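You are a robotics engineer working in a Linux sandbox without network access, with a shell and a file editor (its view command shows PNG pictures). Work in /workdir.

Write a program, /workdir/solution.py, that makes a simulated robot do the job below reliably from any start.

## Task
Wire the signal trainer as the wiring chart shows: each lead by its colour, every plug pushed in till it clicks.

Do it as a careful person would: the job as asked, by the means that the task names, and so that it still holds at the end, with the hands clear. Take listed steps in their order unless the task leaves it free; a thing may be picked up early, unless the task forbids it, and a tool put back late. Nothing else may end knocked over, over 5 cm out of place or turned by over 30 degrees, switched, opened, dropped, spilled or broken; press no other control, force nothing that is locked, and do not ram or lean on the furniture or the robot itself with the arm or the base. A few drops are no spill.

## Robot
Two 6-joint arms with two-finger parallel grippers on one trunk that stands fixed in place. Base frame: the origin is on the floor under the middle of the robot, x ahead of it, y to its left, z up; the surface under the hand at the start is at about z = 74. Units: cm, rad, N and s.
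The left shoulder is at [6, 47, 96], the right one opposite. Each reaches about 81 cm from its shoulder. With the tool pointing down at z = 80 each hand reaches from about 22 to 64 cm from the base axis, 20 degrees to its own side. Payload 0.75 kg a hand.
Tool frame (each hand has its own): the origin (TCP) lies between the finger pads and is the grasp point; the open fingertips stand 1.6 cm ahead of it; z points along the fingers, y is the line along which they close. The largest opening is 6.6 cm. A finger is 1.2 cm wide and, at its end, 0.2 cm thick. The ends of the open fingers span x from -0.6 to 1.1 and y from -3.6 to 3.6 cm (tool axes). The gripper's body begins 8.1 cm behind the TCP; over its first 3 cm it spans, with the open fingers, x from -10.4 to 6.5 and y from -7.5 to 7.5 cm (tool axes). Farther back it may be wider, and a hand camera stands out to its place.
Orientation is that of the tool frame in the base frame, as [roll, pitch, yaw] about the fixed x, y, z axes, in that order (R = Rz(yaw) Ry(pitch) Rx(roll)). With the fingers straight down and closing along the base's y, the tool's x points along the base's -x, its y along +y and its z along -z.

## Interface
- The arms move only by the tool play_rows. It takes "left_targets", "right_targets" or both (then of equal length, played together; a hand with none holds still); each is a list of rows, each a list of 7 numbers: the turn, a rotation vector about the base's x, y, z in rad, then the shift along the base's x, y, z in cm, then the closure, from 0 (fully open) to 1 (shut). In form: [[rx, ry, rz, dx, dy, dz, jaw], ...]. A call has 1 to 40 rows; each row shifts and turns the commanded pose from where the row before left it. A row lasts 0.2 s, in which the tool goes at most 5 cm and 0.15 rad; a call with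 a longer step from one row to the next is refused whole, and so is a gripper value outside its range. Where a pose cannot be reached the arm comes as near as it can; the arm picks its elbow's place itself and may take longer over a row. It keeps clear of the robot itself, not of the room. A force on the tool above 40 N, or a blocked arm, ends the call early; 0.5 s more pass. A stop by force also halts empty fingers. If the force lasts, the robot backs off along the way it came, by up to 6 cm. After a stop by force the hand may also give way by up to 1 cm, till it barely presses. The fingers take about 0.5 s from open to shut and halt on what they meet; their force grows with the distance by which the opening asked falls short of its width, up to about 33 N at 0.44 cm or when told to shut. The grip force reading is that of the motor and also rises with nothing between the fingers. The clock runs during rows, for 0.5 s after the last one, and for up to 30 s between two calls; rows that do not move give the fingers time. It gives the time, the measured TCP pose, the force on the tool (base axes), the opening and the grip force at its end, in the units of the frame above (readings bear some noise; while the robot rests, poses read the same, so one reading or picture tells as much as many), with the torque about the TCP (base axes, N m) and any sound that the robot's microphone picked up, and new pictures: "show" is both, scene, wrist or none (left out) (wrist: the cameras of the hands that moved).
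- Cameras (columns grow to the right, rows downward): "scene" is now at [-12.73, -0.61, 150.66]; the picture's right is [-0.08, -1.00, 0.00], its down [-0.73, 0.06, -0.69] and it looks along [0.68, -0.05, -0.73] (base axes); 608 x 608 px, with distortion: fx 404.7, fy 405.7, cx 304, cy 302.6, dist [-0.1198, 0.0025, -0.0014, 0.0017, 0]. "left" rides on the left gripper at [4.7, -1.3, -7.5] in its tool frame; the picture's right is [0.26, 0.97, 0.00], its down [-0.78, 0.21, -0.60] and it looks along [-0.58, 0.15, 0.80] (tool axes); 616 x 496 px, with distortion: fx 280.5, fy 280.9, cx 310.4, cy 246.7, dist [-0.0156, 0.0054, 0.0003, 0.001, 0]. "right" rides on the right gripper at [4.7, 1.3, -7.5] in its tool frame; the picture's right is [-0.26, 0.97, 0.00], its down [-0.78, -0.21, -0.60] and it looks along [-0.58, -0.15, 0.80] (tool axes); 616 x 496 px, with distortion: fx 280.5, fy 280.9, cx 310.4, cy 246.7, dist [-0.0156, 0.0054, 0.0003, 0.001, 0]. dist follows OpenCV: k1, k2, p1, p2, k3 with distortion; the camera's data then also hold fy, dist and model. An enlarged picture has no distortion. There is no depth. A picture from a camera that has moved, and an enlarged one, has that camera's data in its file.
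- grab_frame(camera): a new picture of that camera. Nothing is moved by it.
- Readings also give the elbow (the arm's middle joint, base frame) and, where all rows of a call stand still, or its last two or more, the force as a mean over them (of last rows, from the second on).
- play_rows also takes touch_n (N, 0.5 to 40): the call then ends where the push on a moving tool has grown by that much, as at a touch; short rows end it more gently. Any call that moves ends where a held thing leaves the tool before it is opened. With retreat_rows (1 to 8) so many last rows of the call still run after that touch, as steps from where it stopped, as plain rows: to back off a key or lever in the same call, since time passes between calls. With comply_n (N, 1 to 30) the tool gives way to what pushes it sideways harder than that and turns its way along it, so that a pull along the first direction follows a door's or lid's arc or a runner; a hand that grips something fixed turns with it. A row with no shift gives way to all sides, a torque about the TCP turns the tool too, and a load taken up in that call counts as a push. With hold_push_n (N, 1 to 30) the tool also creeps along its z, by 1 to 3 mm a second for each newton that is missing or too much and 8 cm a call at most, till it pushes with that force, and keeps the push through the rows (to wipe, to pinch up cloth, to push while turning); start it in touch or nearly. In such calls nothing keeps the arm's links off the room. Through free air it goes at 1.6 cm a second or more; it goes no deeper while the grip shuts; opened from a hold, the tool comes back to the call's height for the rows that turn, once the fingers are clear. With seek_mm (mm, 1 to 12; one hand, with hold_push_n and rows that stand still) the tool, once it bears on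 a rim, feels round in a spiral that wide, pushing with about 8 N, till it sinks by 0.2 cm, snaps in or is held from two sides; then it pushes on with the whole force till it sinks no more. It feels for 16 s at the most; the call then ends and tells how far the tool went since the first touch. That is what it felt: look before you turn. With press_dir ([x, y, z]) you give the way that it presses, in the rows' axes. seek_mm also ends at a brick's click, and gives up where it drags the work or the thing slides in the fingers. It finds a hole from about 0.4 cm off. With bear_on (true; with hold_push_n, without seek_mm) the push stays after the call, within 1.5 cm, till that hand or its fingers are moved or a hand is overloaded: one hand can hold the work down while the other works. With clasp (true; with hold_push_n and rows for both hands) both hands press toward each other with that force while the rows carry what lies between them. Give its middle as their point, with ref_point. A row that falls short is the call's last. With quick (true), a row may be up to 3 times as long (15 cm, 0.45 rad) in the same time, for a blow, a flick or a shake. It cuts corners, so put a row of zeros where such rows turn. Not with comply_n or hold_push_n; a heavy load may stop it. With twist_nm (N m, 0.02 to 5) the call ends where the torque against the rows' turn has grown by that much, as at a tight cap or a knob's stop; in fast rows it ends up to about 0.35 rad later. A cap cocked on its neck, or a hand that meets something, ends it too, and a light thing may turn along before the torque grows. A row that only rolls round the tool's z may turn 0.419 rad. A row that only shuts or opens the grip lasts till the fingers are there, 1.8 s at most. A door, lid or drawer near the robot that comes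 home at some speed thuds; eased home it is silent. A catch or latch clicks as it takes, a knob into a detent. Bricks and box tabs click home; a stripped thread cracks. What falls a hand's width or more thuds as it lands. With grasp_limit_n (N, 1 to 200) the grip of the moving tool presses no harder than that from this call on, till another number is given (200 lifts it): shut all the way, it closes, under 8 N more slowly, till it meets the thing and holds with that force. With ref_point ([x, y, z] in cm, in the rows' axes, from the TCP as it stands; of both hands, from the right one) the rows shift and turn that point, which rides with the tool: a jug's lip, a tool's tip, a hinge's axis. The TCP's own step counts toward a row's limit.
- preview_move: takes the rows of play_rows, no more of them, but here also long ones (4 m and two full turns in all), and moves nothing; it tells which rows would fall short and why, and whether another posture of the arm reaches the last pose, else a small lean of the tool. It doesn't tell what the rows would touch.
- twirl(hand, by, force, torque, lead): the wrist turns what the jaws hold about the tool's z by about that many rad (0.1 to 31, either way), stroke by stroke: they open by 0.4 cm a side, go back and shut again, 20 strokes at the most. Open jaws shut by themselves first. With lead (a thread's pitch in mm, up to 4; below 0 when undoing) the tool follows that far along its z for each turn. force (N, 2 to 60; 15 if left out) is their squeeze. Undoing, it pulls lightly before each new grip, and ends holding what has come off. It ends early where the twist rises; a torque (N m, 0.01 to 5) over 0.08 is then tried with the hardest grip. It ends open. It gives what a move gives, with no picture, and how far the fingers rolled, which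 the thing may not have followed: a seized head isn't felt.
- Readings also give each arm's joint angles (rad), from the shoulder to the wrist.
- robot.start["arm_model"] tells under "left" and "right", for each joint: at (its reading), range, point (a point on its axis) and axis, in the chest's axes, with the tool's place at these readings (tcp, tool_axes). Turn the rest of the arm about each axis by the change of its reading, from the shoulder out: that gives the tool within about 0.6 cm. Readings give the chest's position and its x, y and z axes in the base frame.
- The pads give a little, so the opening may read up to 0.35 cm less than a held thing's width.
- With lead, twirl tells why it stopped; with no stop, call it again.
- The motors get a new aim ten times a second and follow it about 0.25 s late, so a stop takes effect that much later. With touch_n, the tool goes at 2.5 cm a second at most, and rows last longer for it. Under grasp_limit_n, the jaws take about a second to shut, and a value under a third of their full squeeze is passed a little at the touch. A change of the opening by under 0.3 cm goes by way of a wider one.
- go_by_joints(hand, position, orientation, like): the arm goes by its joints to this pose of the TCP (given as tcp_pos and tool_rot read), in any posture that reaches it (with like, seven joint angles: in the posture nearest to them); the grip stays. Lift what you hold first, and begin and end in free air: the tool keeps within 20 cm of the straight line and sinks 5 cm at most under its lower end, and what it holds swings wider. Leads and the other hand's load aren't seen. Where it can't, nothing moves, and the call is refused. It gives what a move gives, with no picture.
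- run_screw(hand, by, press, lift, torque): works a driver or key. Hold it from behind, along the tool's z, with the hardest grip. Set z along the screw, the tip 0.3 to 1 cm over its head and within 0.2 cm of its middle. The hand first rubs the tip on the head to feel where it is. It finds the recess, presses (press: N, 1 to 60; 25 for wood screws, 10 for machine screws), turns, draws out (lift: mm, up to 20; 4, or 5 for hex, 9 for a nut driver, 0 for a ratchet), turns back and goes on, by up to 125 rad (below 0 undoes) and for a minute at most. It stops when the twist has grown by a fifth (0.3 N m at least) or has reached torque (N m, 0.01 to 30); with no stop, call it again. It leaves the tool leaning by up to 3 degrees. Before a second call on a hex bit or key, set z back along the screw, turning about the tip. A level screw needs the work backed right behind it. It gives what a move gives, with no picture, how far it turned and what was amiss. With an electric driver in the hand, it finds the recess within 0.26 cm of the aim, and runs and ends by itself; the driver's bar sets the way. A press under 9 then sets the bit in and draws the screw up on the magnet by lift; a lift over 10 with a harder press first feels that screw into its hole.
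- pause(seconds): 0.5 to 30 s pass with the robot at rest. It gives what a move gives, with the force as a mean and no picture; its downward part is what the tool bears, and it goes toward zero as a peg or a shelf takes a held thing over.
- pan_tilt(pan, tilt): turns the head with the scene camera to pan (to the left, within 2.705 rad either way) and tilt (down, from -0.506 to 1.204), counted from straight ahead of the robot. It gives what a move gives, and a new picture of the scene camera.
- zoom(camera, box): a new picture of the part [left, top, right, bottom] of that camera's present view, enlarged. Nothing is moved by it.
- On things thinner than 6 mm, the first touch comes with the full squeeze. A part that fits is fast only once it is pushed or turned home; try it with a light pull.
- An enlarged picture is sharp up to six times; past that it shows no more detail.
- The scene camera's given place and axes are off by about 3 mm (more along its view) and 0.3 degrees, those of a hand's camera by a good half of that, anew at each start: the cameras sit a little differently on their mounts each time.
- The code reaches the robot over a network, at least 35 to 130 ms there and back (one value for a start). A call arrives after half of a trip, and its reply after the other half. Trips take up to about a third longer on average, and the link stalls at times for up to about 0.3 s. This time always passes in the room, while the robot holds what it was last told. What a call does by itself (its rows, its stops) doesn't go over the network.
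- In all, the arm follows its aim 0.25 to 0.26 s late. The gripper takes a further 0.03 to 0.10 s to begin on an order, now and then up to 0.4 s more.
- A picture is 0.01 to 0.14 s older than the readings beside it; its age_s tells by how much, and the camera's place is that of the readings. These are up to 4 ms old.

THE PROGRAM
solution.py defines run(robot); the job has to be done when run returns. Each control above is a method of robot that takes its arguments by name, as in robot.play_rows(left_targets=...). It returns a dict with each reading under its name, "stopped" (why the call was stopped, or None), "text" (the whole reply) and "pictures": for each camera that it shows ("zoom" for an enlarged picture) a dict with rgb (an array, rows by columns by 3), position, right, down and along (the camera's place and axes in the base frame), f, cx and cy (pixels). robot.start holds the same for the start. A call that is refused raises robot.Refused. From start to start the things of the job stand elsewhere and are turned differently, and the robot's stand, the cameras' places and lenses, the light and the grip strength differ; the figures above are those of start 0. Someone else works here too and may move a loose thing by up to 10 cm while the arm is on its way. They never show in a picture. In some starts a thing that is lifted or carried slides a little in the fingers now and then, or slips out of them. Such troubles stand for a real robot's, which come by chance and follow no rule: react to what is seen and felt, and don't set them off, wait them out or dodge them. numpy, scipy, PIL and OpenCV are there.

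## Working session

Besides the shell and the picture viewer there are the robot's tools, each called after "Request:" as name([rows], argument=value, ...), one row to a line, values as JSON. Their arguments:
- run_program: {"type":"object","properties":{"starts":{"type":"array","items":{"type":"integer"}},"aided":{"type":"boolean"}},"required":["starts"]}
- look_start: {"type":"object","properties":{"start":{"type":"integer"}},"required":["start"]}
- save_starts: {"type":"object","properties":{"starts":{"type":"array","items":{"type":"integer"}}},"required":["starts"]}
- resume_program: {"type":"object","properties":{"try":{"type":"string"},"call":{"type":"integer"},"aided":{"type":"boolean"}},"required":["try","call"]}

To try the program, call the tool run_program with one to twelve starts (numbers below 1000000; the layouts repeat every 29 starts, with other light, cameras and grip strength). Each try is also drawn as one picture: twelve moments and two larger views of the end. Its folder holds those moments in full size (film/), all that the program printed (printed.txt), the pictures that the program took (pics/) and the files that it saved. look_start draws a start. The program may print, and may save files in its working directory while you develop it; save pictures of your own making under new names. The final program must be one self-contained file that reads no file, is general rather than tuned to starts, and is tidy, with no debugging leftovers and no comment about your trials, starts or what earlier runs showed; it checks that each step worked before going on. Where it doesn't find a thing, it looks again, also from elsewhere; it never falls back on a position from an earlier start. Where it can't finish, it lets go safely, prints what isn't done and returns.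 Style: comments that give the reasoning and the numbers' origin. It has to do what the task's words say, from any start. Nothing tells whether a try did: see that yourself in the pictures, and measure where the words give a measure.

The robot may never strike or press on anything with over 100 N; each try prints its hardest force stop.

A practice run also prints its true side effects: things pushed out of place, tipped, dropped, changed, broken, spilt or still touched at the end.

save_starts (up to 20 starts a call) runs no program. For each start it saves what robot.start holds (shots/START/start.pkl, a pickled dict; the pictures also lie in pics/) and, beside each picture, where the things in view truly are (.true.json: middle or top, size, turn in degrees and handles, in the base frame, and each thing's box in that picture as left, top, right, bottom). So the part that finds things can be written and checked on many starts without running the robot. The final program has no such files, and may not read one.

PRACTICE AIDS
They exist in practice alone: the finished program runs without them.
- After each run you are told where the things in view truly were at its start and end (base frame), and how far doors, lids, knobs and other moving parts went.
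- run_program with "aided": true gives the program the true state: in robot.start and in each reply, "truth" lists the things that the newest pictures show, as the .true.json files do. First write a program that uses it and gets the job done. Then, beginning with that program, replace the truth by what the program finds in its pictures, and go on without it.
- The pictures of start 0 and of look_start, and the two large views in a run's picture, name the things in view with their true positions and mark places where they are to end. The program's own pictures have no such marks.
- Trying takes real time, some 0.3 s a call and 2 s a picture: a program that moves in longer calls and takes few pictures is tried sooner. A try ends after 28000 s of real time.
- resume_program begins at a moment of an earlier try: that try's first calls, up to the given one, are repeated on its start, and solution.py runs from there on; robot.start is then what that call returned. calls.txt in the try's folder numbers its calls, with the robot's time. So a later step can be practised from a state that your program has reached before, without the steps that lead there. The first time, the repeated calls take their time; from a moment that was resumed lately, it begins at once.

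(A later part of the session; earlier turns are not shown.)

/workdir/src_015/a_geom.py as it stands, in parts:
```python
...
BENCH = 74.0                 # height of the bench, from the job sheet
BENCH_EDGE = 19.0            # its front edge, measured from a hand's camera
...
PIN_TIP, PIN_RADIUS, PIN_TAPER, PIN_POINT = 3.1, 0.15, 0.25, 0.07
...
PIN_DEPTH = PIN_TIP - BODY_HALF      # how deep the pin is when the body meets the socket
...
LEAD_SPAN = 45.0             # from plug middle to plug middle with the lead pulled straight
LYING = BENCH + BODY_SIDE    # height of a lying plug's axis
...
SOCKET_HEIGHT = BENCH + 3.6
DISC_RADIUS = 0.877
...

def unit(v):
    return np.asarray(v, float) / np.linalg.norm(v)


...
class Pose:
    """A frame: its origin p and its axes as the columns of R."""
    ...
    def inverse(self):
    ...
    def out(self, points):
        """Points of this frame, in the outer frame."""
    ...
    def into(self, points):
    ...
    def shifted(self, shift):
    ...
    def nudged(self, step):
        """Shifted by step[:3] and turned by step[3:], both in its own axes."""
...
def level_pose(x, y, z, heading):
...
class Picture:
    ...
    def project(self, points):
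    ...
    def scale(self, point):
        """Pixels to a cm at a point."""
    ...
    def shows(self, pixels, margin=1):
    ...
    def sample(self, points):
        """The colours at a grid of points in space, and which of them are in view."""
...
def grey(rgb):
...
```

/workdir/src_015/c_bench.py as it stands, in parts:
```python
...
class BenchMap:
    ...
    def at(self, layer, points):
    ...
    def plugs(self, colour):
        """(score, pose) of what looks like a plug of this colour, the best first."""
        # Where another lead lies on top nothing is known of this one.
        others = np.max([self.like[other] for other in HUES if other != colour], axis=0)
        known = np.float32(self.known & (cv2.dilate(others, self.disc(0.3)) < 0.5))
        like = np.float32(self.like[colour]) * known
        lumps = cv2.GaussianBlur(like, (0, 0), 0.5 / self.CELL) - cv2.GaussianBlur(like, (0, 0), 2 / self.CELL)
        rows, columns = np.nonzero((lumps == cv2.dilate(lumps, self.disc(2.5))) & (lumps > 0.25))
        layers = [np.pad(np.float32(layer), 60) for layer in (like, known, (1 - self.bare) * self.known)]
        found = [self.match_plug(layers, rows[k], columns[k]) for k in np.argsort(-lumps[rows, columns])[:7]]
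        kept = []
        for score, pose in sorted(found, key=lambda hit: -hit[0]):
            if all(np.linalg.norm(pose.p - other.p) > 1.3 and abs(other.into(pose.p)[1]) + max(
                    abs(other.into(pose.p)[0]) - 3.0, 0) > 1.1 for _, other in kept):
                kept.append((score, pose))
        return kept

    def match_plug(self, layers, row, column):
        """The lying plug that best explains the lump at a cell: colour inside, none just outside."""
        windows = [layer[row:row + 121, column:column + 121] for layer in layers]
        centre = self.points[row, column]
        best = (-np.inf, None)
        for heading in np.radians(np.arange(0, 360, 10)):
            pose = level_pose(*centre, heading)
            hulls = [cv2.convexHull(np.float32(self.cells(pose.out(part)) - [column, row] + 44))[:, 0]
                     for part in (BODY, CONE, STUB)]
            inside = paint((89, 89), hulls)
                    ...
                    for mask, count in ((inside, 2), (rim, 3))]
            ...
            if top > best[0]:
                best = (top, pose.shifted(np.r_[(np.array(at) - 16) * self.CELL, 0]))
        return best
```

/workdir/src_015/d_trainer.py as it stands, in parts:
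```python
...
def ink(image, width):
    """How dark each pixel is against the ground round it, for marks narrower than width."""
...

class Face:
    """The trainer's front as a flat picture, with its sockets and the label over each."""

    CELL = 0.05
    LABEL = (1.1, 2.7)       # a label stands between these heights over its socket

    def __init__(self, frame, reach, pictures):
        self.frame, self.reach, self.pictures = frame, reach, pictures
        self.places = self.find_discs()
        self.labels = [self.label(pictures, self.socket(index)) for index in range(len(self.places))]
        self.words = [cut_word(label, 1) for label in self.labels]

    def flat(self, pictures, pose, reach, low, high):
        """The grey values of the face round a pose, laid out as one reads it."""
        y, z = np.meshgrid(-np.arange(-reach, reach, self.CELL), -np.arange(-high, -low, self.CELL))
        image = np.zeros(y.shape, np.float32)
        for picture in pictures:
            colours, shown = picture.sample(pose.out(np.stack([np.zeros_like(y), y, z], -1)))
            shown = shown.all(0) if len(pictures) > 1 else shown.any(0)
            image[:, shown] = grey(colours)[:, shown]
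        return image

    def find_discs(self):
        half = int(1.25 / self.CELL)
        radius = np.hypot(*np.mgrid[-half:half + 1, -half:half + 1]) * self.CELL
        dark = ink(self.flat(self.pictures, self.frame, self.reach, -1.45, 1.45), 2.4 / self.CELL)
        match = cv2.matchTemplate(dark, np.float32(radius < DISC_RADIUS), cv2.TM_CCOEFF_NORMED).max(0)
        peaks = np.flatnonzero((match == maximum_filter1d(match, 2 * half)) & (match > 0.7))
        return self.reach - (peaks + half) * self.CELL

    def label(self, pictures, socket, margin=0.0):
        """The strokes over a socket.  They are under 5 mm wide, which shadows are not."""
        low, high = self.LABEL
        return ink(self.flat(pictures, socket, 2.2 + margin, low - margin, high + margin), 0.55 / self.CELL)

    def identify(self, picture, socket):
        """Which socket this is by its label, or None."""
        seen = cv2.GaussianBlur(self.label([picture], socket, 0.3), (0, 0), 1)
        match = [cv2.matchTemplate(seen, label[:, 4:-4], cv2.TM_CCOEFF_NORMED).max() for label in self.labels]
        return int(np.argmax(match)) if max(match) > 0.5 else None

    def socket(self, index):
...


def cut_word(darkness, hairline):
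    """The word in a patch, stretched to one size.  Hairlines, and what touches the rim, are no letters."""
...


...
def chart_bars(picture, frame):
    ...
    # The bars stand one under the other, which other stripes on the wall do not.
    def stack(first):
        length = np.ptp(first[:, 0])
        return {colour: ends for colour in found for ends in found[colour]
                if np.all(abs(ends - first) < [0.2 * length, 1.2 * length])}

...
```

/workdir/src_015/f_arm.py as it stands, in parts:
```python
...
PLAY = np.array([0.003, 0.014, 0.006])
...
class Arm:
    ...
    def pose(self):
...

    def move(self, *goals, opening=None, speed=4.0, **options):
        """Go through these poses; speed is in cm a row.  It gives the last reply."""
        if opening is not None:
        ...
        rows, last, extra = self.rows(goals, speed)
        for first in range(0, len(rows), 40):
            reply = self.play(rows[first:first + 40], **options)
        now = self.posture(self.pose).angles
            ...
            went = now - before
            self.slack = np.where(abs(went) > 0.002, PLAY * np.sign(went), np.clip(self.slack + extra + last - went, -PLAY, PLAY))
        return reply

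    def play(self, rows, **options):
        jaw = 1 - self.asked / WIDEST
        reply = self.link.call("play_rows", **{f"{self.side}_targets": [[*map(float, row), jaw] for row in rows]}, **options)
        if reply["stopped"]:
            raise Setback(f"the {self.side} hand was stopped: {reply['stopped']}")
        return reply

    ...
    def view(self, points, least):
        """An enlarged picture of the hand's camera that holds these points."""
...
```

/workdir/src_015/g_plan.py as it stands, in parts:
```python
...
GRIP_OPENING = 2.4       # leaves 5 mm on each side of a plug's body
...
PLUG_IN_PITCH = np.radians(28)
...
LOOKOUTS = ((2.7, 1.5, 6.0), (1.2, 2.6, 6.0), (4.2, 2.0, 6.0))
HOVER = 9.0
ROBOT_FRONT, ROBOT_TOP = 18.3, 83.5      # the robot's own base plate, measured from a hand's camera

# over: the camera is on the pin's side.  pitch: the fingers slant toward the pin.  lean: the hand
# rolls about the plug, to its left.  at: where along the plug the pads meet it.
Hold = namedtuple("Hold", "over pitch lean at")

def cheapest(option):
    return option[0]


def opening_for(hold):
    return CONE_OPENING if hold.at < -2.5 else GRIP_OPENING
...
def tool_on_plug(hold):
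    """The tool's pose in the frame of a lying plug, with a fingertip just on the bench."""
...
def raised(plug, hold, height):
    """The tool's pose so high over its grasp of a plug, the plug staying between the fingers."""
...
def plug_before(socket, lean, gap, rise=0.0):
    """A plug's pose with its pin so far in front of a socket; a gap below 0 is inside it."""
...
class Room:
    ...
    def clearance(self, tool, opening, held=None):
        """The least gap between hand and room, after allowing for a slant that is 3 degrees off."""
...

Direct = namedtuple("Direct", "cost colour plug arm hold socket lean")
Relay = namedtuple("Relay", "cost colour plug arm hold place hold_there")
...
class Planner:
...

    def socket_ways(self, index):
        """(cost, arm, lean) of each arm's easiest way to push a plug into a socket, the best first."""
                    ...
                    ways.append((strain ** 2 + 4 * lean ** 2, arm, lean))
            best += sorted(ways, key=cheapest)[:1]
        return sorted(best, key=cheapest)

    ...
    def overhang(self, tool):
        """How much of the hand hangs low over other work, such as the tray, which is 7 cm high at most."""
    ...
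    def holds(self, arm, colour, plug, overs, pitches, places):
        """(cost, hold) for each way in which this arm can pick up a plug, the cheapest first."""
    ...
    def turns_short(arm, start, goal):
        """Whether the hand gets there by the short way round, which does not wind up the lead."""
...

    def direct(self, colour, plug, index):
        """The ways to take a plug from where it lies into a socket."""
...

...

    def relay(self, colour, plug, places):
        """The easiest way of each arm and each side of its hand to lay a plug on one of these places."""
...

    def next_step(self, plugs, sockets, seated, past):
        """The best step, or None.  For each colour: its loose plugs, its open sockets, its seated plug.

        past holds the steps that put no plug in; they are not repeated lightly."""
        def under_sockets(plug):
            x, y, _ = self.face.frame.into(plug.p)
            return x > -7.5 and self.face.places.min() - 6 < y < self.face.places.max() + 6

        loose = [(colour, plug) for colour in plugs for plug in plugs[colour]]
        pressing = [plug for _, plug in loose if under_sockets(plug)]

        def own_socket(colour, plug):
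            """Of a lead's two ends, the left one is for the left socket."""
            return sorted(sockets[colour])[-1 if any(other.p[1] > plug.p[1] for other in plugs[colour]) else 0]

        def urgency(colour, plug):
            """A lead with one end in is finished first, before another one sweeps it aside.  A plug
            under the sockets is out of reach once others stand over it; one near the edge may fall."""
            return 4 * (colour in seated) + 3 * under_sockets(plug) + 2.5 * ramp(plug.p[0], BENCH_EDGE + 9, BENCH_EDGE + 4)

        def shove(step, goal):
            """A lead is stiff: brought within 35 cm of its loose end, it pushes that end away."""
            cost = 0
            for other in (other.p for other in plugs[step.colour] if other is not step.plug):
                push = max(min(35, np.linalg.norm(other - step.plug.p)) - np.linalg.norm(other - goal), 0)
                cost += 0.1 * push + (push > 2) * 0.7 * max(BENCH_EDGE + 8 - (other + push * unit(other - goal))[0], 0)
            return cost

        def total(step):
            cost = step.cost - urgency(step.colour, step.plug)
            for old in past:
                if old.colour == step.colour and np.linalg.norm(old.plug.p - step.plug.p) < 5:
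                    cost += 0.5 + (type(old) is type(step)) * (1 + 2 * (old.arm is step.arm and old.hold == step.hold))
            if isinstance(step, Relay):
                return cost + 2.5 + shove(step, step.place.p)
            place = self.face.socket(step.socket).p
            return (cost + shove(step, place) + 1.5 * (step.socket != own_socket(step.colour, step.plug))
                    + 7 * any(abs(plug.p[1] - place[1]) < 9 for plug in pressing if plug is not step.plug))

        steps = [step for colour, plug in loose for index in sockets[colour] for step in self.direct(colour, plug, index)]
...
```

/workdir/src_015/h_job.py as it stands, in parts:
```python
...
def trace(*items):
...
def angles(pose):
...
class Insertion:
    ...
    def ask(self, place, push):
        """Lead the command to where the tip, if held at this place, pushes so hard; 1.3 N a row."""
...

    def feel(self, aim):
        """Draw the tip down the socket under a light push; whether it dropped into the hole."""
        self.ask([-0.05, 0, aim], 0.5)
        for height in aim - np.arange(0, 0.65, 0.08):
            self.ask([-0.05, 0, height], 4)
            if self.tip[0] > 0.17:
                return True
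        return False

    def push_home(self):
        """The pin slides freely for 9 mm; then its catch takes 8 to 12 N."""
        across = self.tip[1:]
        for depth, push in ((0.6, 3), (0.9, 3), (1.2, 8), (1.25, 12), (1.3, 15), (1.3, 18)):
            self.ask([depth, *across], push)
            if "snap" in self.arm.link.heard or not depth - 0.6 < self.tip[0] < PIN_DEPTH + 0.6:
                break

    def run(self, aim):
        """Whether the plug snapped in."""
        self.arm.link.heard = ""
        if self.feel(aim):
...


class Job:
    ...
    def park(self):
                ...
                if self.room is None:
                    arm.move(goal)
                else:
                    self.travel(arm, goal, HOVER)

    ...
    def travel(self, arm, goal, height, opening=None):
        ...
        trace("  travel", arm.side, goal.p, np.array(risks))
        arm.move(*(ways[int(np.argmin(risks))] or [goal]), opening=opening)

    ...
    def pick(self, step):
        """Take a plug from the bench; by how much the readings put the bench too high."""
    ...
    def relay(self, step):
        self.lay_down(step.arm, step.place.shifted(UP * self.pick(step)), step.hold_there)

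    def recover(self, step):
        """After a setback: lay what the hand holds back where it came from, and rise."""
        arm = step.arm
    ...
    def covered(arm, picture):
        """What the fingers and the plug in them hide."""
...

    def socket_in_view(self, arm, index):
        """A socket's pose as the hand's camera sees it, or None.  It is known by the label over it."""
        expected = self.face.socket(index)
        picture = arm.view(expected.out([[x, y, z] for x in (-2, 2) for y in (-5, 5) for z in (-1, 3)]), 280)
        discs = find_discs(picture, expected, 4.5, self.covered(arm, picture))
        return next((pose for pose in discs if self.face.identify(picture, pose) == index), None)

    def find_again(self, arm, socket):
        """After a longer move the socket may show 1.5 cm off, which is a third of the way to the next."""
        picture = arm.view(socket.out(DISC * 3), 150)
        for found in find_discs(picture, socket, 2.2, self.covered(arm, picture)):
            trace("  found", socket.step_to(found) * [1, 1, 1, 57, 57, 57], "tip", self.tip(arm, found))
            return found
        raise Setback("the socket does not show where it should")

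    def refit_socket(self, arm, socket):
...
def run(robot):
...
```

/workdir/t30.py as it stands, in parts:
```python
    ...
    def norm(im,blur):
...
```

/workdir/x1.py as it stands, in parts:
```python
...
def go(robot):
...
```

View /tmp/a.png

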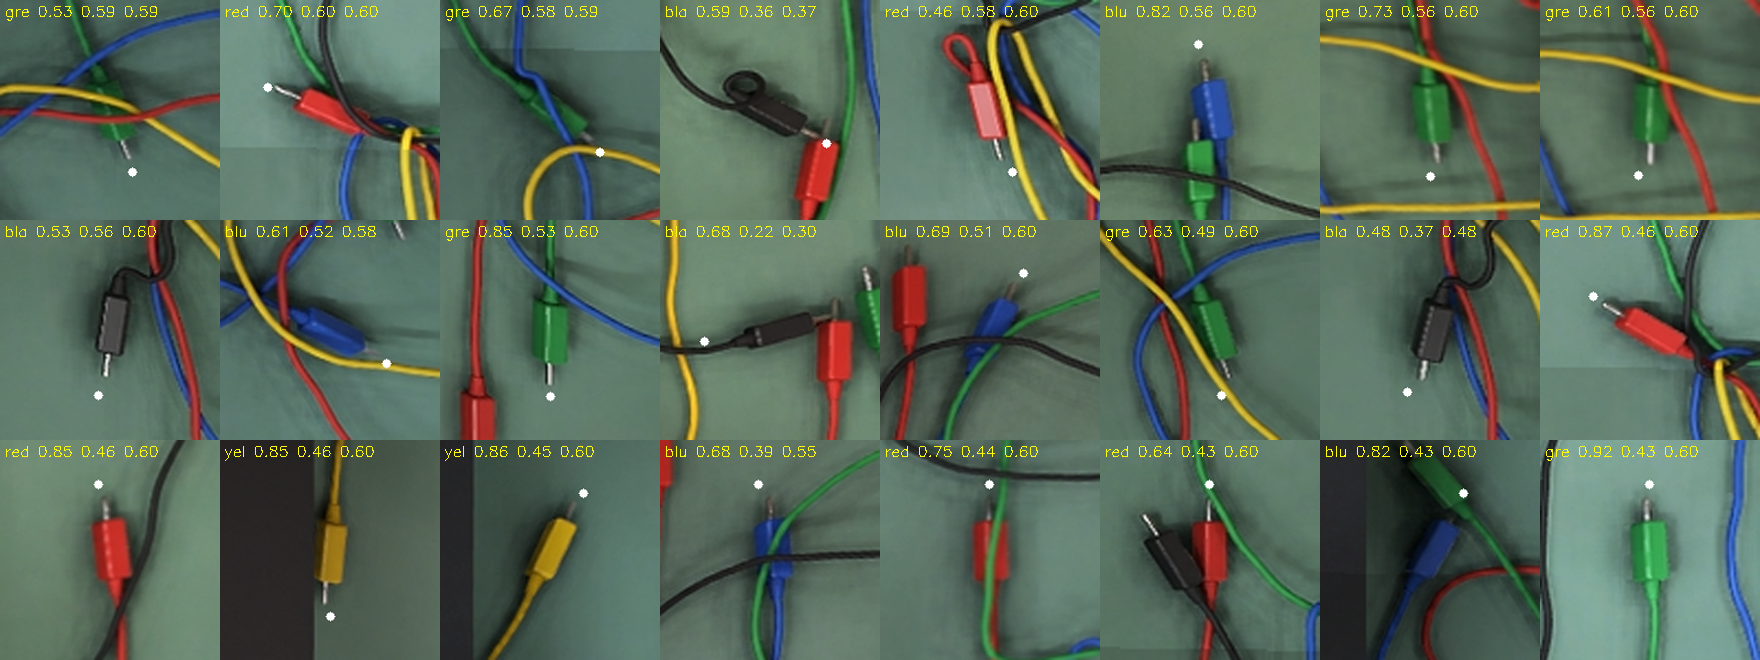

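```bash
cd /workdir; python3 - <<'E'
import glob,re,numpy as np
rows={}
for f in glob.glob('runs/015*/trace.txt'):
    T=[l for l in open(f)]
    for n,l in enumerate(T):
        if ' ask ' in l:
            v=[float(x) for x in re.findall(r'-?\d+\.?\d*',l.split('ask')[1])]
            if v[0]>=0.6 and v[3]>0:
                k=n
                while ' ask ' in T[k+1]: k+=1
                rows.setdefault((v[0],v[3],'snap' in T[k]),[]).append((v[4],np.linalg.norm(v[7:10]),'snap' in l))
for k in sorted(rows):
    a=np.array(rows[k]); print(k,len(a),'depth',np.percentile(a[:,0],[0,5,50,100]).round(2),'force',np.percentile(a[:,1],[50,95,100]).round(0),'snapped',a[:,2].sum())
E
grep -h -B3 "missed" runs/015*/trace.txt | cut -c1-110 | head -40
```

```text
(0.6, 3.0, False) 1 depth [0.44 0.44 0.44 0.44] force [23. 23. 23.] snapped 0.0
(0.6, 3.0, True) 112 depth [0.41 0.46 0.66 0.79] force [16. 22. 28.] snapped 0.0
(0.9, 3.0, False) 1 depth [0.45 0.45 0.45 0.45] force [28. 28. 28.] snapped 0.0
(0.9, 3.0, True) 112 depth [0.7  0.75 0.8  0.88] force [20. 26. 33.] snapped 0.0
(1.2, 8.0, True) 112 depth [1.   1.08 1.29 1.46] force [21. 28. 36.] snapped 83.0
(1.25, 12.0, True) 29 depth [1.35 1.37 1.4  1.48] force [24. 32. 33.] snapped 29.0
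[303]   ask [-0.05  0.   -0.42  4.  ] [0.01 0.13 0.13] [-9.5 -3.1  7.2] 
[304]   ask [ 0.01  0.   -0.42  0.  ] [-0.07  0.22 -0.31] [-6.3 -8.7  3.5] 
[305]   disc [-0.03 -0.01 -0.01] 0.81 tip [-0.04  0.23 -0.3 ] [16.6  0.  -0.1]
[305]   missed [-0.04  0.23 -0.3 ]
--
[326]   ask [-0.05  0.   -0.24  4.  ] [0.03 0.16 0.13] [-13.1 -13.6   5.5] 
[327]   ask [ 0.03  0.   -0.24  0.  ] [ 0.18 -0.01 -0.16] [ -7.2 -11.8   4.6] 
[328]   disc [-0.03 -0.02 -0.02] 0.78 tip [ 0.2   0.01 -0.14] [18.4  0.1 -0.3]
[328]   missed [ 0.2   0.01 -0.14]
--
[349]   ask [-0.05  0.   -0.34  4.  ] [ 0.1  -0.06 -0.1 ] [-9.1 -7.8  4.6] 
[350]   ask [ 0.1   0.   -0.34  0.  ] [ 0.17  0.   -0.11] [-7.5 -9.6  4.8] 
[351]   disc [-0.05 -0.02 -0.01] 0.79 tip [ 0.22  0.02 -0.11] [19.9 -0.3  0.4]
[351]   missed [ 0.22  0.02 -0.11]
--
[164]   ask [-0.05  0.   -0.42  4.  ] [ 0.13 -0.01 -0.05] [-9.1  4.1  4. ] 
[165]   ask [ 0.13  0.   -0.42  0.  ] [ 0.21 -0.1  -0.08] [-9.1 10.9  4.6] 
[166]   disc [-0.02 -0.01  0.03] 0.78 tip [ 0.23 -0.08 -0.11] [-26.1  -0.3  -0.3]
[166]   missed [ 0.23 -0.08 -0.11]
--
[187]   ask [-0.05  0.   -0.24  4.  ] [ 0.13 -0.08 -0.  ] [-7.4  3.2  3.4] 
[188]   ask [ 0.13  0.   -0.24  0.  ] [ 0.22 -0.08 -0.03] [-12.5  15.8   5.8] 
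[189]   disc [ 0.01 -0.04  0.04] 0.66 tip [ 0.21 -0.04 -0.07] [-27.   -0.   -0.2]
[189]   missed [ 0.21 -0.04 -0.07]
--
[159]   ask [-0.05  0.   -0.42  4.  ] [ 0.16 -0.02 -0.09] [-5.1 -0.6  2.6] 
[160]   ask [ 0.16  0.   -0.42  0.  ] [ 0.21  0.05 -0.07] [-0.2  0.7  2.6] 
[161]   disc [-0.05  0.02 -0.  ] 0.84 tip [ 0.25  0.04 -0.07] [30.8 -0.6 -0.4]
[161]   missed [ 0.25  0.04 -0.07]
--
[182]   ask [-0.05  0.   -0.24  4.  ] [0.05 0.21 0.26] [-8.9 -4.   6.5] 
[183]   ask [ 0.05  0.   -0.24  0.  ] [ 0.28  0.02 -0.04] [-5.8 -8.1  4.5] 
[184]   disc [-0.   -0.01 -0.01] 0.78 tip [ 0.28  0.03 -0.04] [31.  -0.4  0.1]
[184]   missed [ 0.28  0.03 -0.04]
```

```bash
cd /workdir; python3 - <<'E'
import re
def sub(path,old,new,count=1):
    s=open(path).read(); assert s.count(old)>=1,(path,old); open(path,'w').write(s.replace(old,new,count))
def between(path,a,b,new):
    s=open(path).read(); i=s.index(a); j=s.index(b,i) if b else len(s); open(path,'w').write(s[:i]+new+s[j:])

# ---- face
between('src/d_trainer.py','class Face:','def cut_word','''class Face:
    """The trainer's front as the head sees it, with its sockets and the label over each."""

    CELL = 0.05
    LABEL = (1.1, 2.7)       # a label stands between these heights over its socket

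    def __init__(self, frame, reach, pictures):
        self.frame, self.reach, self.pictures = frame, reach, pictures
        self.places = self.find_discs()
        # A label's strokes are under 5 mm wide, which shadows are not.
        self.words = [cut_word(ink(self.flat(self.socket(index), self.grid(2.2, *self.LABEL, self.CELL)), 0.55 / self.CELL), 1)
                      for index in range(len(self.places))]

    def socket(self, index):
        return self.frame @ Pose([0, self.places[index], 0], np.eye(3))

    @staticmethod
    def grid(reach, low, high, cell):
        """Points of the face round a socket, laid out as one reads it."""
        y, z = np.meshgrid(-np.arange(-reach, reach, cell), -np.arange(-high, -low, cell))
        return np.stack([np.zeros_like(y), y, z], -1)

    def flat(self, pose, grid):
        image = np.zeros(grid.shape[:2], np.float32)
        for picture in self.pictures:
            colours, shown = picture.sample(pose.out(grid))
            image[:, shown.all(0)] = grey(colours)[:, shown.all(0)]
        return image

    def find_discs(self):
        half = int(1.25 / self.CELL)
        radius = np.hypot(*np.mgrid[-half:half + 1, -half:half + 1]) * self.CELL
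        dark = ink(self.flat(self.frame, self.grid(self.reach, -1.45, 1.45, self.CELL)), 2.4 / self.CELL)
        match = cv2.matchTemplate(dark, np.float32(radius < DISC_RADIUS), cv2.TM_CCOEFF_NORMED).max(0)
        peaks = np.flatnonzero((match == maximum_filter1d(match, 2 * half)) & (match > 0.7))
        return self.reach - (peaks + half) * self.CELL

    def align(self, picture, hidden, disc, index, filled):
        """Take a disc in a hand's picture for this socket, and lay 16 cm of the face over the head's picture.

        It gives how well the labels then match, and the trainer's frame.  One label alone would not
        do: the hand sees it at a grazing angle, and neighbours differ by a single figure."""
        grid = self.grid(8, -1.2, self.LABEL[1], 0.1)
        wanted, dark = ink(self.flat(self.socket(index), grid), 21), ink(grey(picture.rgb), 1.6 * picture.scale(disc.p))
        pixels = np.float32(picture.project(disc.out(grid)))
        y, lettering = grid[..., 1] + self.places[index], grid[..., 2] > self.LABEL[0]
        used = picture.shows(pixels, 5) & (cv2.remap(hidden, pixels, None, cv2.INTER_NEAREST) == 0)
        used &= (y < self.places.max() + 2.4) & (y > self.places.min() - 2.4)
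        for other in filled:
            used &= lettering | (abs(y - self.places[other]) > 1.6)

        def pattern(image, blur, where=used):
            values = cv2.GaussianBlur(image * where, (0, 0), blur)[where]
            values -= values.sum() / max(len(values), 1)
            return values / (np.linalg.norm(values) + 1e-6)

        def seen(step):
            return cv2.remap(dark, np.float32(picture.project(disc.nudged(step).out(grid))), None, cv2.INTER_LINEAR)

        # The disc's size tells its distance only to a fifth, so that is searched first.
        steps = np.outer(np.arange(-0.24, 0.17, 0.04), np.r_[disc.into(picture.pose.p), 0, 0, 0])
        step = max(steps, key=lambda step: pattern(seen(step), 2.5) @ pattern(wanted, 2.5))
        spread = np.array([1.5, 1.5, 1.5, 0.05, 0.07, 0.07])
        for blur in np.repeat([2.5, 1.0], 4):
            now = pattern(seen(step), blur)
            slopes = np.array([pattern(seen(step + nudge), blur) - now for nudge in np.diag(0.02 * spread)]) / 0.02
            step = step + spread * np.linalg.solve(slopes @ slopes.T + 0.01 * np.eye(6),
                                                   slopes @ (pattern(wanted, blur) - now) - 0.01 * step / spread)
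        match = pattern(seen(step), 0.6, used & lettering) @ pattern(wanted, 0.6, used & lettering)
        return match, disc.nudged(step) @ Pose([0, -self.places[index], 0], np.eye(3))


''')
between('src/h_job.py','    def socket_in_view','    def find_again','''    def socket_in_view(self, arm, index):
        """A socket's pose as the hand's camera sees it, or None.  It is known by the labels round it."""
        face, expected = self.face, self.face.socket(index)
        picture = arm.view(expected.out([[x, y, z] for x in (-2, 2) for y in (-5, 5) for z in (-1, 3)]), 280)
        hidden = self.covered(arm, picture)
        for disc in find_discs(picture, expected, 4.5, hidden):
            fits = [face.align(picture, hidden, disc, guess, self.filled)
                    for guess in range(len(face.places)) if abs(guess - index) <= 1]
            (second, _), (match, frame) = sorted(fits, key=first)[-2:]
            trace("  labels", match, second)
            if match > max(0.45, second + 0.1):
                return frame @ face.frame.inverse() @ expected
        return None

''')
# ---- plug direction
sub('src/c_bench.py','''                best = (top, pose.shifted(np.r_[(np.array(at) - 16) * self.CELL, 0]))
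        return best''','''                best = (top, pose.shifted(np.r_[(np.array(at) - 16) * self.CELL, 0]))
        return best

    def pin_first(self, colour, plug):
        """A dull pin can pass for a black cone; the lead going on beyond it cannot."""
        radius, angle = np.meshgrid(np.arange(3.4, 5.5, 0.25), np.arange(-0.6, 0.6, 0.03))
        fan = np.stack([radius * np.cos(angle), radius * np.sin(angle), np.full_like(radius, -0.3)], -1)
        ahead, behind = (self.at(self.like[colour], plug.out(fan * [side, 1, 1])).max(0).mean() for side in (1, -1))
        return plug.nudged([0, 0, 0, 0, 0, np.pi * (ahead > behind + 0.35)])''')
sub('src/c_bench.py','kept.append((score, pose))','kept.append((score, self.pin_first(colour, pose)))')
for f in ('src/g_plan.py',):
    s=open(f).read(); s=s.replace('''def cheapest(option):
    return option[0]


''','').replace('key=cheapest','key=first'); open(f,'w').write(s)
sub('src/a_geom.py','def unit(v):','''def first(items):
    return items[0]


def unit(v):''')
sub('src/f_arm.py','''        for first in range(0, len(rows), 40):
            reply = self.play(rows[first:first + 40], **options)''','''        for row in range(0, len(rows), 40):
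            self.play(rows[row:row + 40])''')
sub('src/f_arm.py','''    def move(self, *goals, opening=None, speed=4.0, **options):
        """Go through these poses; speed is in cm a row.  It gives the last reply."""''','''    def move(self, *goals, speed, opening=None):
        """Go through these poses; speed is in cm a row."""''')
sub('src/f_arm.py','''-PLAY, PLAY))
        return reply

    def play(self, rows, **options):''','''-PLAY, PLAY))

    def play(self, rows):''')
sub('src/f_arm.py','for row in rows]}, **options)','for row in rows]})')
sub('src/f_arm.py','''{reply['stopped']}")
        return reply''','''{reply['stopped']}")''')
sub('src/d_trainer.py','''    def stack(first):
        length = np.ptp(first[:, 0])
        return {colour: ends for colour in found for ends in found[colour]
                if np.all(abs(ends - first) <''','''    def stack(bar):
        length = np.ptp(bar[:, 0])
        return {colour: ends for colour in found for ends in found[colour]
                if np.all(abs(ends - bar) <''')
# ---- insertion
between('src/h_job.py','    def feel(self, aim):','    def run(self, aim):','''    def feel(self, aim):
        """Draw the tip down the socket under a light push; whether it dropped into the hole."""
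        self.ask([-0.05, 0, aim], 0.5)
        for height in aim - np.arange(0, 0.65, 0.08):
            self.ask([-0.05, 0, height], 4)
            if self.tip[0] > 0.17:
                return True
        # The tip may hang in the hole's mouth, held by the very pull that drew it down.
        self.ask([0.35, *self.tip[1:]], 3)
        return self.tip[0] > 0.22

    def push_home(self):
        """The pin slides freely for 9 mm; then its catch takes 8 to 12 N.  A pin that lags is jammed."""
        across = self.tip[1:]
        for depth, push in ((0.6, 3), (0.9, 3), (1.2, 8), (1.25, 12), (1.3, 15), (1.3, 18)):
            self.ask([depth, *across], push)
            if "snap" in self.arm.link.heard or not depth - 0.35 < self.tip[0] < PIN_DEPTH + 0.6:
                break

''')
# ---- planner
between('src/g_plan.py','Direct = namedtuple','    def socket_ways','''Direct = namedtuple("Direct", "cost colour plug arm hold socket lean track")
Relay = namedtuple("Relay", "cost colour plug arm hold place hold_there")
PLUG_IN_HOLD = Hold(True, PLUG_IN_PITCH, 0, 0)


class Planner:
    """Chooses the next plug, with hand and hold, from what one look at the bench shows.

    A lead that lies under another and is carried back over it hooks into it, and both go taut.  So
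    each lead is first drawn out by one plug till it hangs free, is laid down on top of the others on
    the way to its socket, and is finished before the next one is begun.

    A plug goes straight into its socket where one hand can do that.  Otherwise it is first laid
    down again, pointing at the trainer, where the hand for that socket can take it."""

    def __init__(self, arms, face, room, bench):
        self.arms, self.face, self.room, self.bench = arms, face, room, bench
        self.socket_ways, self.free_room, self.laying = map(functools.cache, (self.socket_ways, self.free_room, self.laying))

''')
between('src/g_plan.py','    def direct(self','    def relay(self','''    def free_room(self, colour):
        """A map of the distance to anything but this lead."""
        bench = self.bench
        own = cv2.dilate(np.uint8(bench.like[colour] > 0.3), bench.disc(0.9))
        taken = np.uint8((bench.bare < 0.5) & (own == 0) | ~bench.known)
        return cv2.distanceTransform(1 - taken, cv2.DIST_L2, 5) * bench.CELL

    @staticmethod
    def aloft(arm, place):
        """The easiest pose in which a hand holds a plug high up: about as it goes in, but tipped up."""
        tools = [(level_pose(*place, swing * arm.outward).nudged([0, 0, 0, 0, -tip, 0]) @ tool_on_plug(PLUG_IN_HOLD), tip + swing)
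                 for tip in (0, 0.25, 0.5, 0.75) for swing in (0, 0.3, 0.6)]
        return min(tools, key=lambda option: arm.strain(option[0]) + 0.3 * option[1])[0]

    def laying(self, colour, arm, index, other):
        """(cost, poses) of the best way to let a hanging lead down, toward the socket of its held plug.

        The hand sinks as fast as it goes, first along a clear lane and then toward the socket.  That
        leaves the loose plug in the lane, on the side of its own socket."""
        socket, side = self.face.socket(index), np.sign(self.face.places[other] - self.face.places[index])
        ways = []
        for back, bend in itertools.product(np.arange(13, 29.5, 1.5), (-12, -6, 0, 6, 12)):
            rest = np.hypot(back - 10, bend)
            far = side * (bend + LAID_LENGTH - rest)
            loose = socket @ level_pose(-back, far - 3 * side, LYING - SOCKET_HEIGHT, side * np.pi / 2)
            free = self.bench.at(self.free_room(colour), loose.out(between([-4, 0, 0], [4, 0, 0])))
            tool = raised(loose, PLUG_IN_HOLD, 0)
            onward = min([cost + hand.strain(tool) ** 2 for cost, hand, _ in self.socket_ways(other)] + [4])
            cost = (onward + 0.25 * np.mean(np.maximum(4 - free, 0) ** 2) + 3 * self.overhang(tool) + 0.003 * bend ** 2
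                    + 3 * max(2 - self.room.clearance(tool, GRIP_OPENING), 0) + 0.5 * max(BENCH_EDGE + 8 - loose.p[0], 0)
                    + 9 * self.bench.at(self.bench.bulky, loose.out(between([-9, 0, 0], [6, 0, 0]))).max())
            # The lead hangs 4 cm behind the held plug.
            ways.append((cost, socket.out([[4 - back, far, HANGING - SOCKET_HEIGHT], [4 - back, side * bend, 6 + rest]])))
        tracks = [(cost, [self.aloft(arm, place) for place in places]) for cost, places in sorted(ways, key=first)[:12]]
        return min(((cost + 3 * max(map(arm.strain, track)) ** 4, track) for cost, track in tracks), key=first)

    def drawing(self, arm, plug, hold):
        """Poses that draw a lead out along itself, till its other plug hangs over the highest strand."""
        ahead = unit(plug.R[:, 0] * [1, 1, 0])
        start = min((raised(plug, hold, 12).shifted(out * ahead) for out in (6, 3, 0)), key=lambda tool: max(arm.strain(tool), 0.7))
        x, y, _ = plug.p + 4 * ahead
        return [start, self.aloft(arm, [np.clip(x, 34, 44), arm.outward * np.clip(arm.outward * y, 12, 36), HANGING + 6])]

    def direct(self, colour, plug, index, other):
        """The ways to take a plug from where it lies into a socket; other is the lead's other open one."""
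        for cost, arm, lean in self.socket_ways(index):
            goal = plug_before(self.face.socket(index), lean, 0) @ tool_on_plug(PLUG_IN_HOLD)
            for more, hold in self.holds(arm, colour, plug, [True], [PLUG_IN_PITCH], (0, -0.6))[:4]:
                if abs(hold.lean) < 0.36 and more < 3 and self.turns_short(arm, raised(plug, hold, 0), goal):
                    laying, track = (0, []) if other is None else self.laying(colour, arm, index, other)
                    yield Direct(cost + more + laying, colour, plug, arm, hold, index, lean, track and self.drawing(arm, plug, hold) + track)

    def resting_places(self, colour, index, anchor):
        """(cost, pose) of clear places from which a plug can go straight into this socket."""
        socket, places = self.face.socket(index), []
        for (cost, arm, _), back, aside, heading in itertools.product(
                self.socket_ways(index), np.arange(11, 28, 2.0), np.arange(-30, 31, 2.5), (0.1, 0.6)):
            plug = socket @ level_pose(-back, aside, LYING - SOCKET_HEIGHT, heading * arm.outward)
            free = self.bench.at(self.free_room(colour), plug.out([[-1.5, 0, 0], [0, 0, 0], [1.5, 0, 0]])).min()
            if free < 0.5 or anchor is not None and np.linalg.norm(plug.p - anchor) > 0.72 * LEAD_SPAN:
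                continue
            if anchor is not None:      # on the wrong side of its seated plug the lead would curl
                cost += 0.3 * max(6 - np.sign(socket.p[1] - anchor[1]) * (plug.p[1] - anchor[1]), 0)
            # The lead is springy and may swing a plug round a little when it is let go.
            strain = max(arm.strain(raised(plug.nudged([0, 0, 0, 0, 0, swing]), PLUG_IN_HOLD, 0)) for swing in (-0.35, 0.35))
            if strain < 1 and self.room.clearance(raised(plug, PLUG_IN_HOLD, 0), GRIP_OPENING) > 1.2:
                places.append((cost + strain ** 2 + 0.03 * np.hypot(back, aside) + 0.5 * max(3.5 - free, 0) ** 2, plug))
        return sorted(places, key=first)

''')
between('src/g_plan.py','    def next_step(self',None,'''    def next_step(self, plugs, sockets, seated, past):
        """The best step, or None.  For each colour: its loose plugs, its open sockets, its seated plug.

        past holds the steps that put no plug in; they are not repeated lightly."""
        def urgency(colour):
            """A lead with one end in is finished first.  Then the rearmost comes, before loops cover
            it; close under the sockets it would be out of reach once other plugs stand over it."""
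            gap = -np.mean([self.face.frame.into(plug.p)[0] for plug in plugs[colour]])
            return 20 if colour in seated else 3 * (gap < 7.5) - 0.3 * gap

        def repeats(colour, plug):
            return [old for old in past if old.colour == colour and np.linalg.norm(old.plug.p - plug.p) < 5]

        def total(step):
            cost = step.cost - urgency(step.colour)
            if isinstance(step, Relay):      # the plug still has to be put in, and its lead perhaps laid
                cost += 2.5 if step.colour in seated else 5 + 0.15 * np.linalg.norm(step.place.p - step.plug.p)
            same = [old for old in repeats(step.colour, step.plug) if type(old) is type(step)]
            return cost + 1.5 * len(same) ** 2 + 2 * sum(old.arm is step.arm and old.hold == step.hold for old in same)

        steps = []
        for colour in sorted((colour for colour in plugs if plugs[colour]), key=urgency, reverse=True):
            # Planning is slow, so what would not win even in its best case is left out.
            if -urgency(colour) > min(map(total, steps), default=np.inf):
                break
            pair = sorted(sockets[colour])
            for plug, index in itertools.product(plugs[colour], pair):
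                steps += self.direct(colour, plug, index, next((other for other in pair if other != index), None))
            for plug in plugs[colour]:
                if (3.3 if colour in seated else 6.5) - urgency(colour) < min(map(total, steps), default=np.inf):
                    index = min(pair, key=lambda index: np.linalg.norm(self.face.socket(index).p - plug.p))
                    steps += self.relay(colour, plug, self.resting_places(colour, index, seated.get(colour)))
        for step in sorted(steps, key=total)[:1]:
            trace("PLAN", type(step).__name__, step.colour, step.plug.p, angles(step.plug)[2], step.arm.side, np.array(step.hold), "cost", step.cost, total(step),
                  *((step.socket, step.lean) if isinstance(step, Direct) else (step.place.p, angles(step.place)[2], step.hold_there.lean)))
            if isinstance(step, Direct) and step.track:
                trace("  track", *[tool.p.round(0) for tool in step.track], np.array([step.arm.strain(tool) for tool in step.track]))
        return min(steps, key=total, default=None)
''')
sub('src/g_plan.py','HOVER = 9.0\n','''HOVER = 9.0
HANGING = BENCH + LEAD_SPAN + PIN_TIP      # height of a held plug when the pin of the other just touches
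LAID_LENGTH = 40.0       # the hand's way over the bench while it lets a lead down; a little taut
''')
# ---- job
sub('src/h_job.py','''        self.pick(step)
        for lookout''','''        self.pick(step)
        if step.track:
            arm.move(*step.track, speed=2.0)
        for lookout''')
sub('src/h_job.py','arm.move(*(ways[int(np.argmin(risks))] or [goal]), opening=opening)','arm.move(*(ways[int(np.argmin(risks))] or [goal]), opening=opening, speed=3.5 if arm.held is None else 2.0)')
sub('src/h_job.py','arm.move(goal)\n','arm.move(goal, speed=4.0)\n')
E
python3 build.py; python3 undef.py; cat t16.py
```

```text
undefined {}
unused []
long lines [(1066, 132), (1077, 141), (1147, 162), (1148, 139), (1150, 133), (1428, 136), (1511, 210), (1512, 132)]
from t13 import *
import time,lib
for run in ('011_start0','011_start1','011_start4','011_start16'):
    L,face=setup(run); rb=R(); rb.start=L[0][2]; job=Job(rb); job.face=face; job.room=Room(face,{})
    job.wiring=read_chart(Picture(pic(L,9)),face)
    t=time.time(); bench=job.map_bench([Picture(pic(L,4)),Picture(pic(L,5))]); sockets=job.open_sockets()
    plugs={c:[p for s,p in bench.plugs(c)[:2] if s>0.5] for c in sockets}; t1=time.time()
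    pl=Planner(job.arms,face,job.room,bench)
    print(run,[(k,[(round(c,1),a.side[0],round(l*57)) for c,a,l in pl.socket_ways(k)]) for k in range(11)])
    pl.next_step(plugs,sockets,{},[]); print(t1-t,time.time()-t1)
    t1=time.time()
    pl.next_step({'black':plugs['black'][:]},{'black':[8]},{},[]); 
    left=max(plugs['black'],key=lambda p:p.p[1])
    pl.next_step({'black':[left]},{'black':[8]},{'black':face.socket(9).p},[]); print(time.time()-t1)
```

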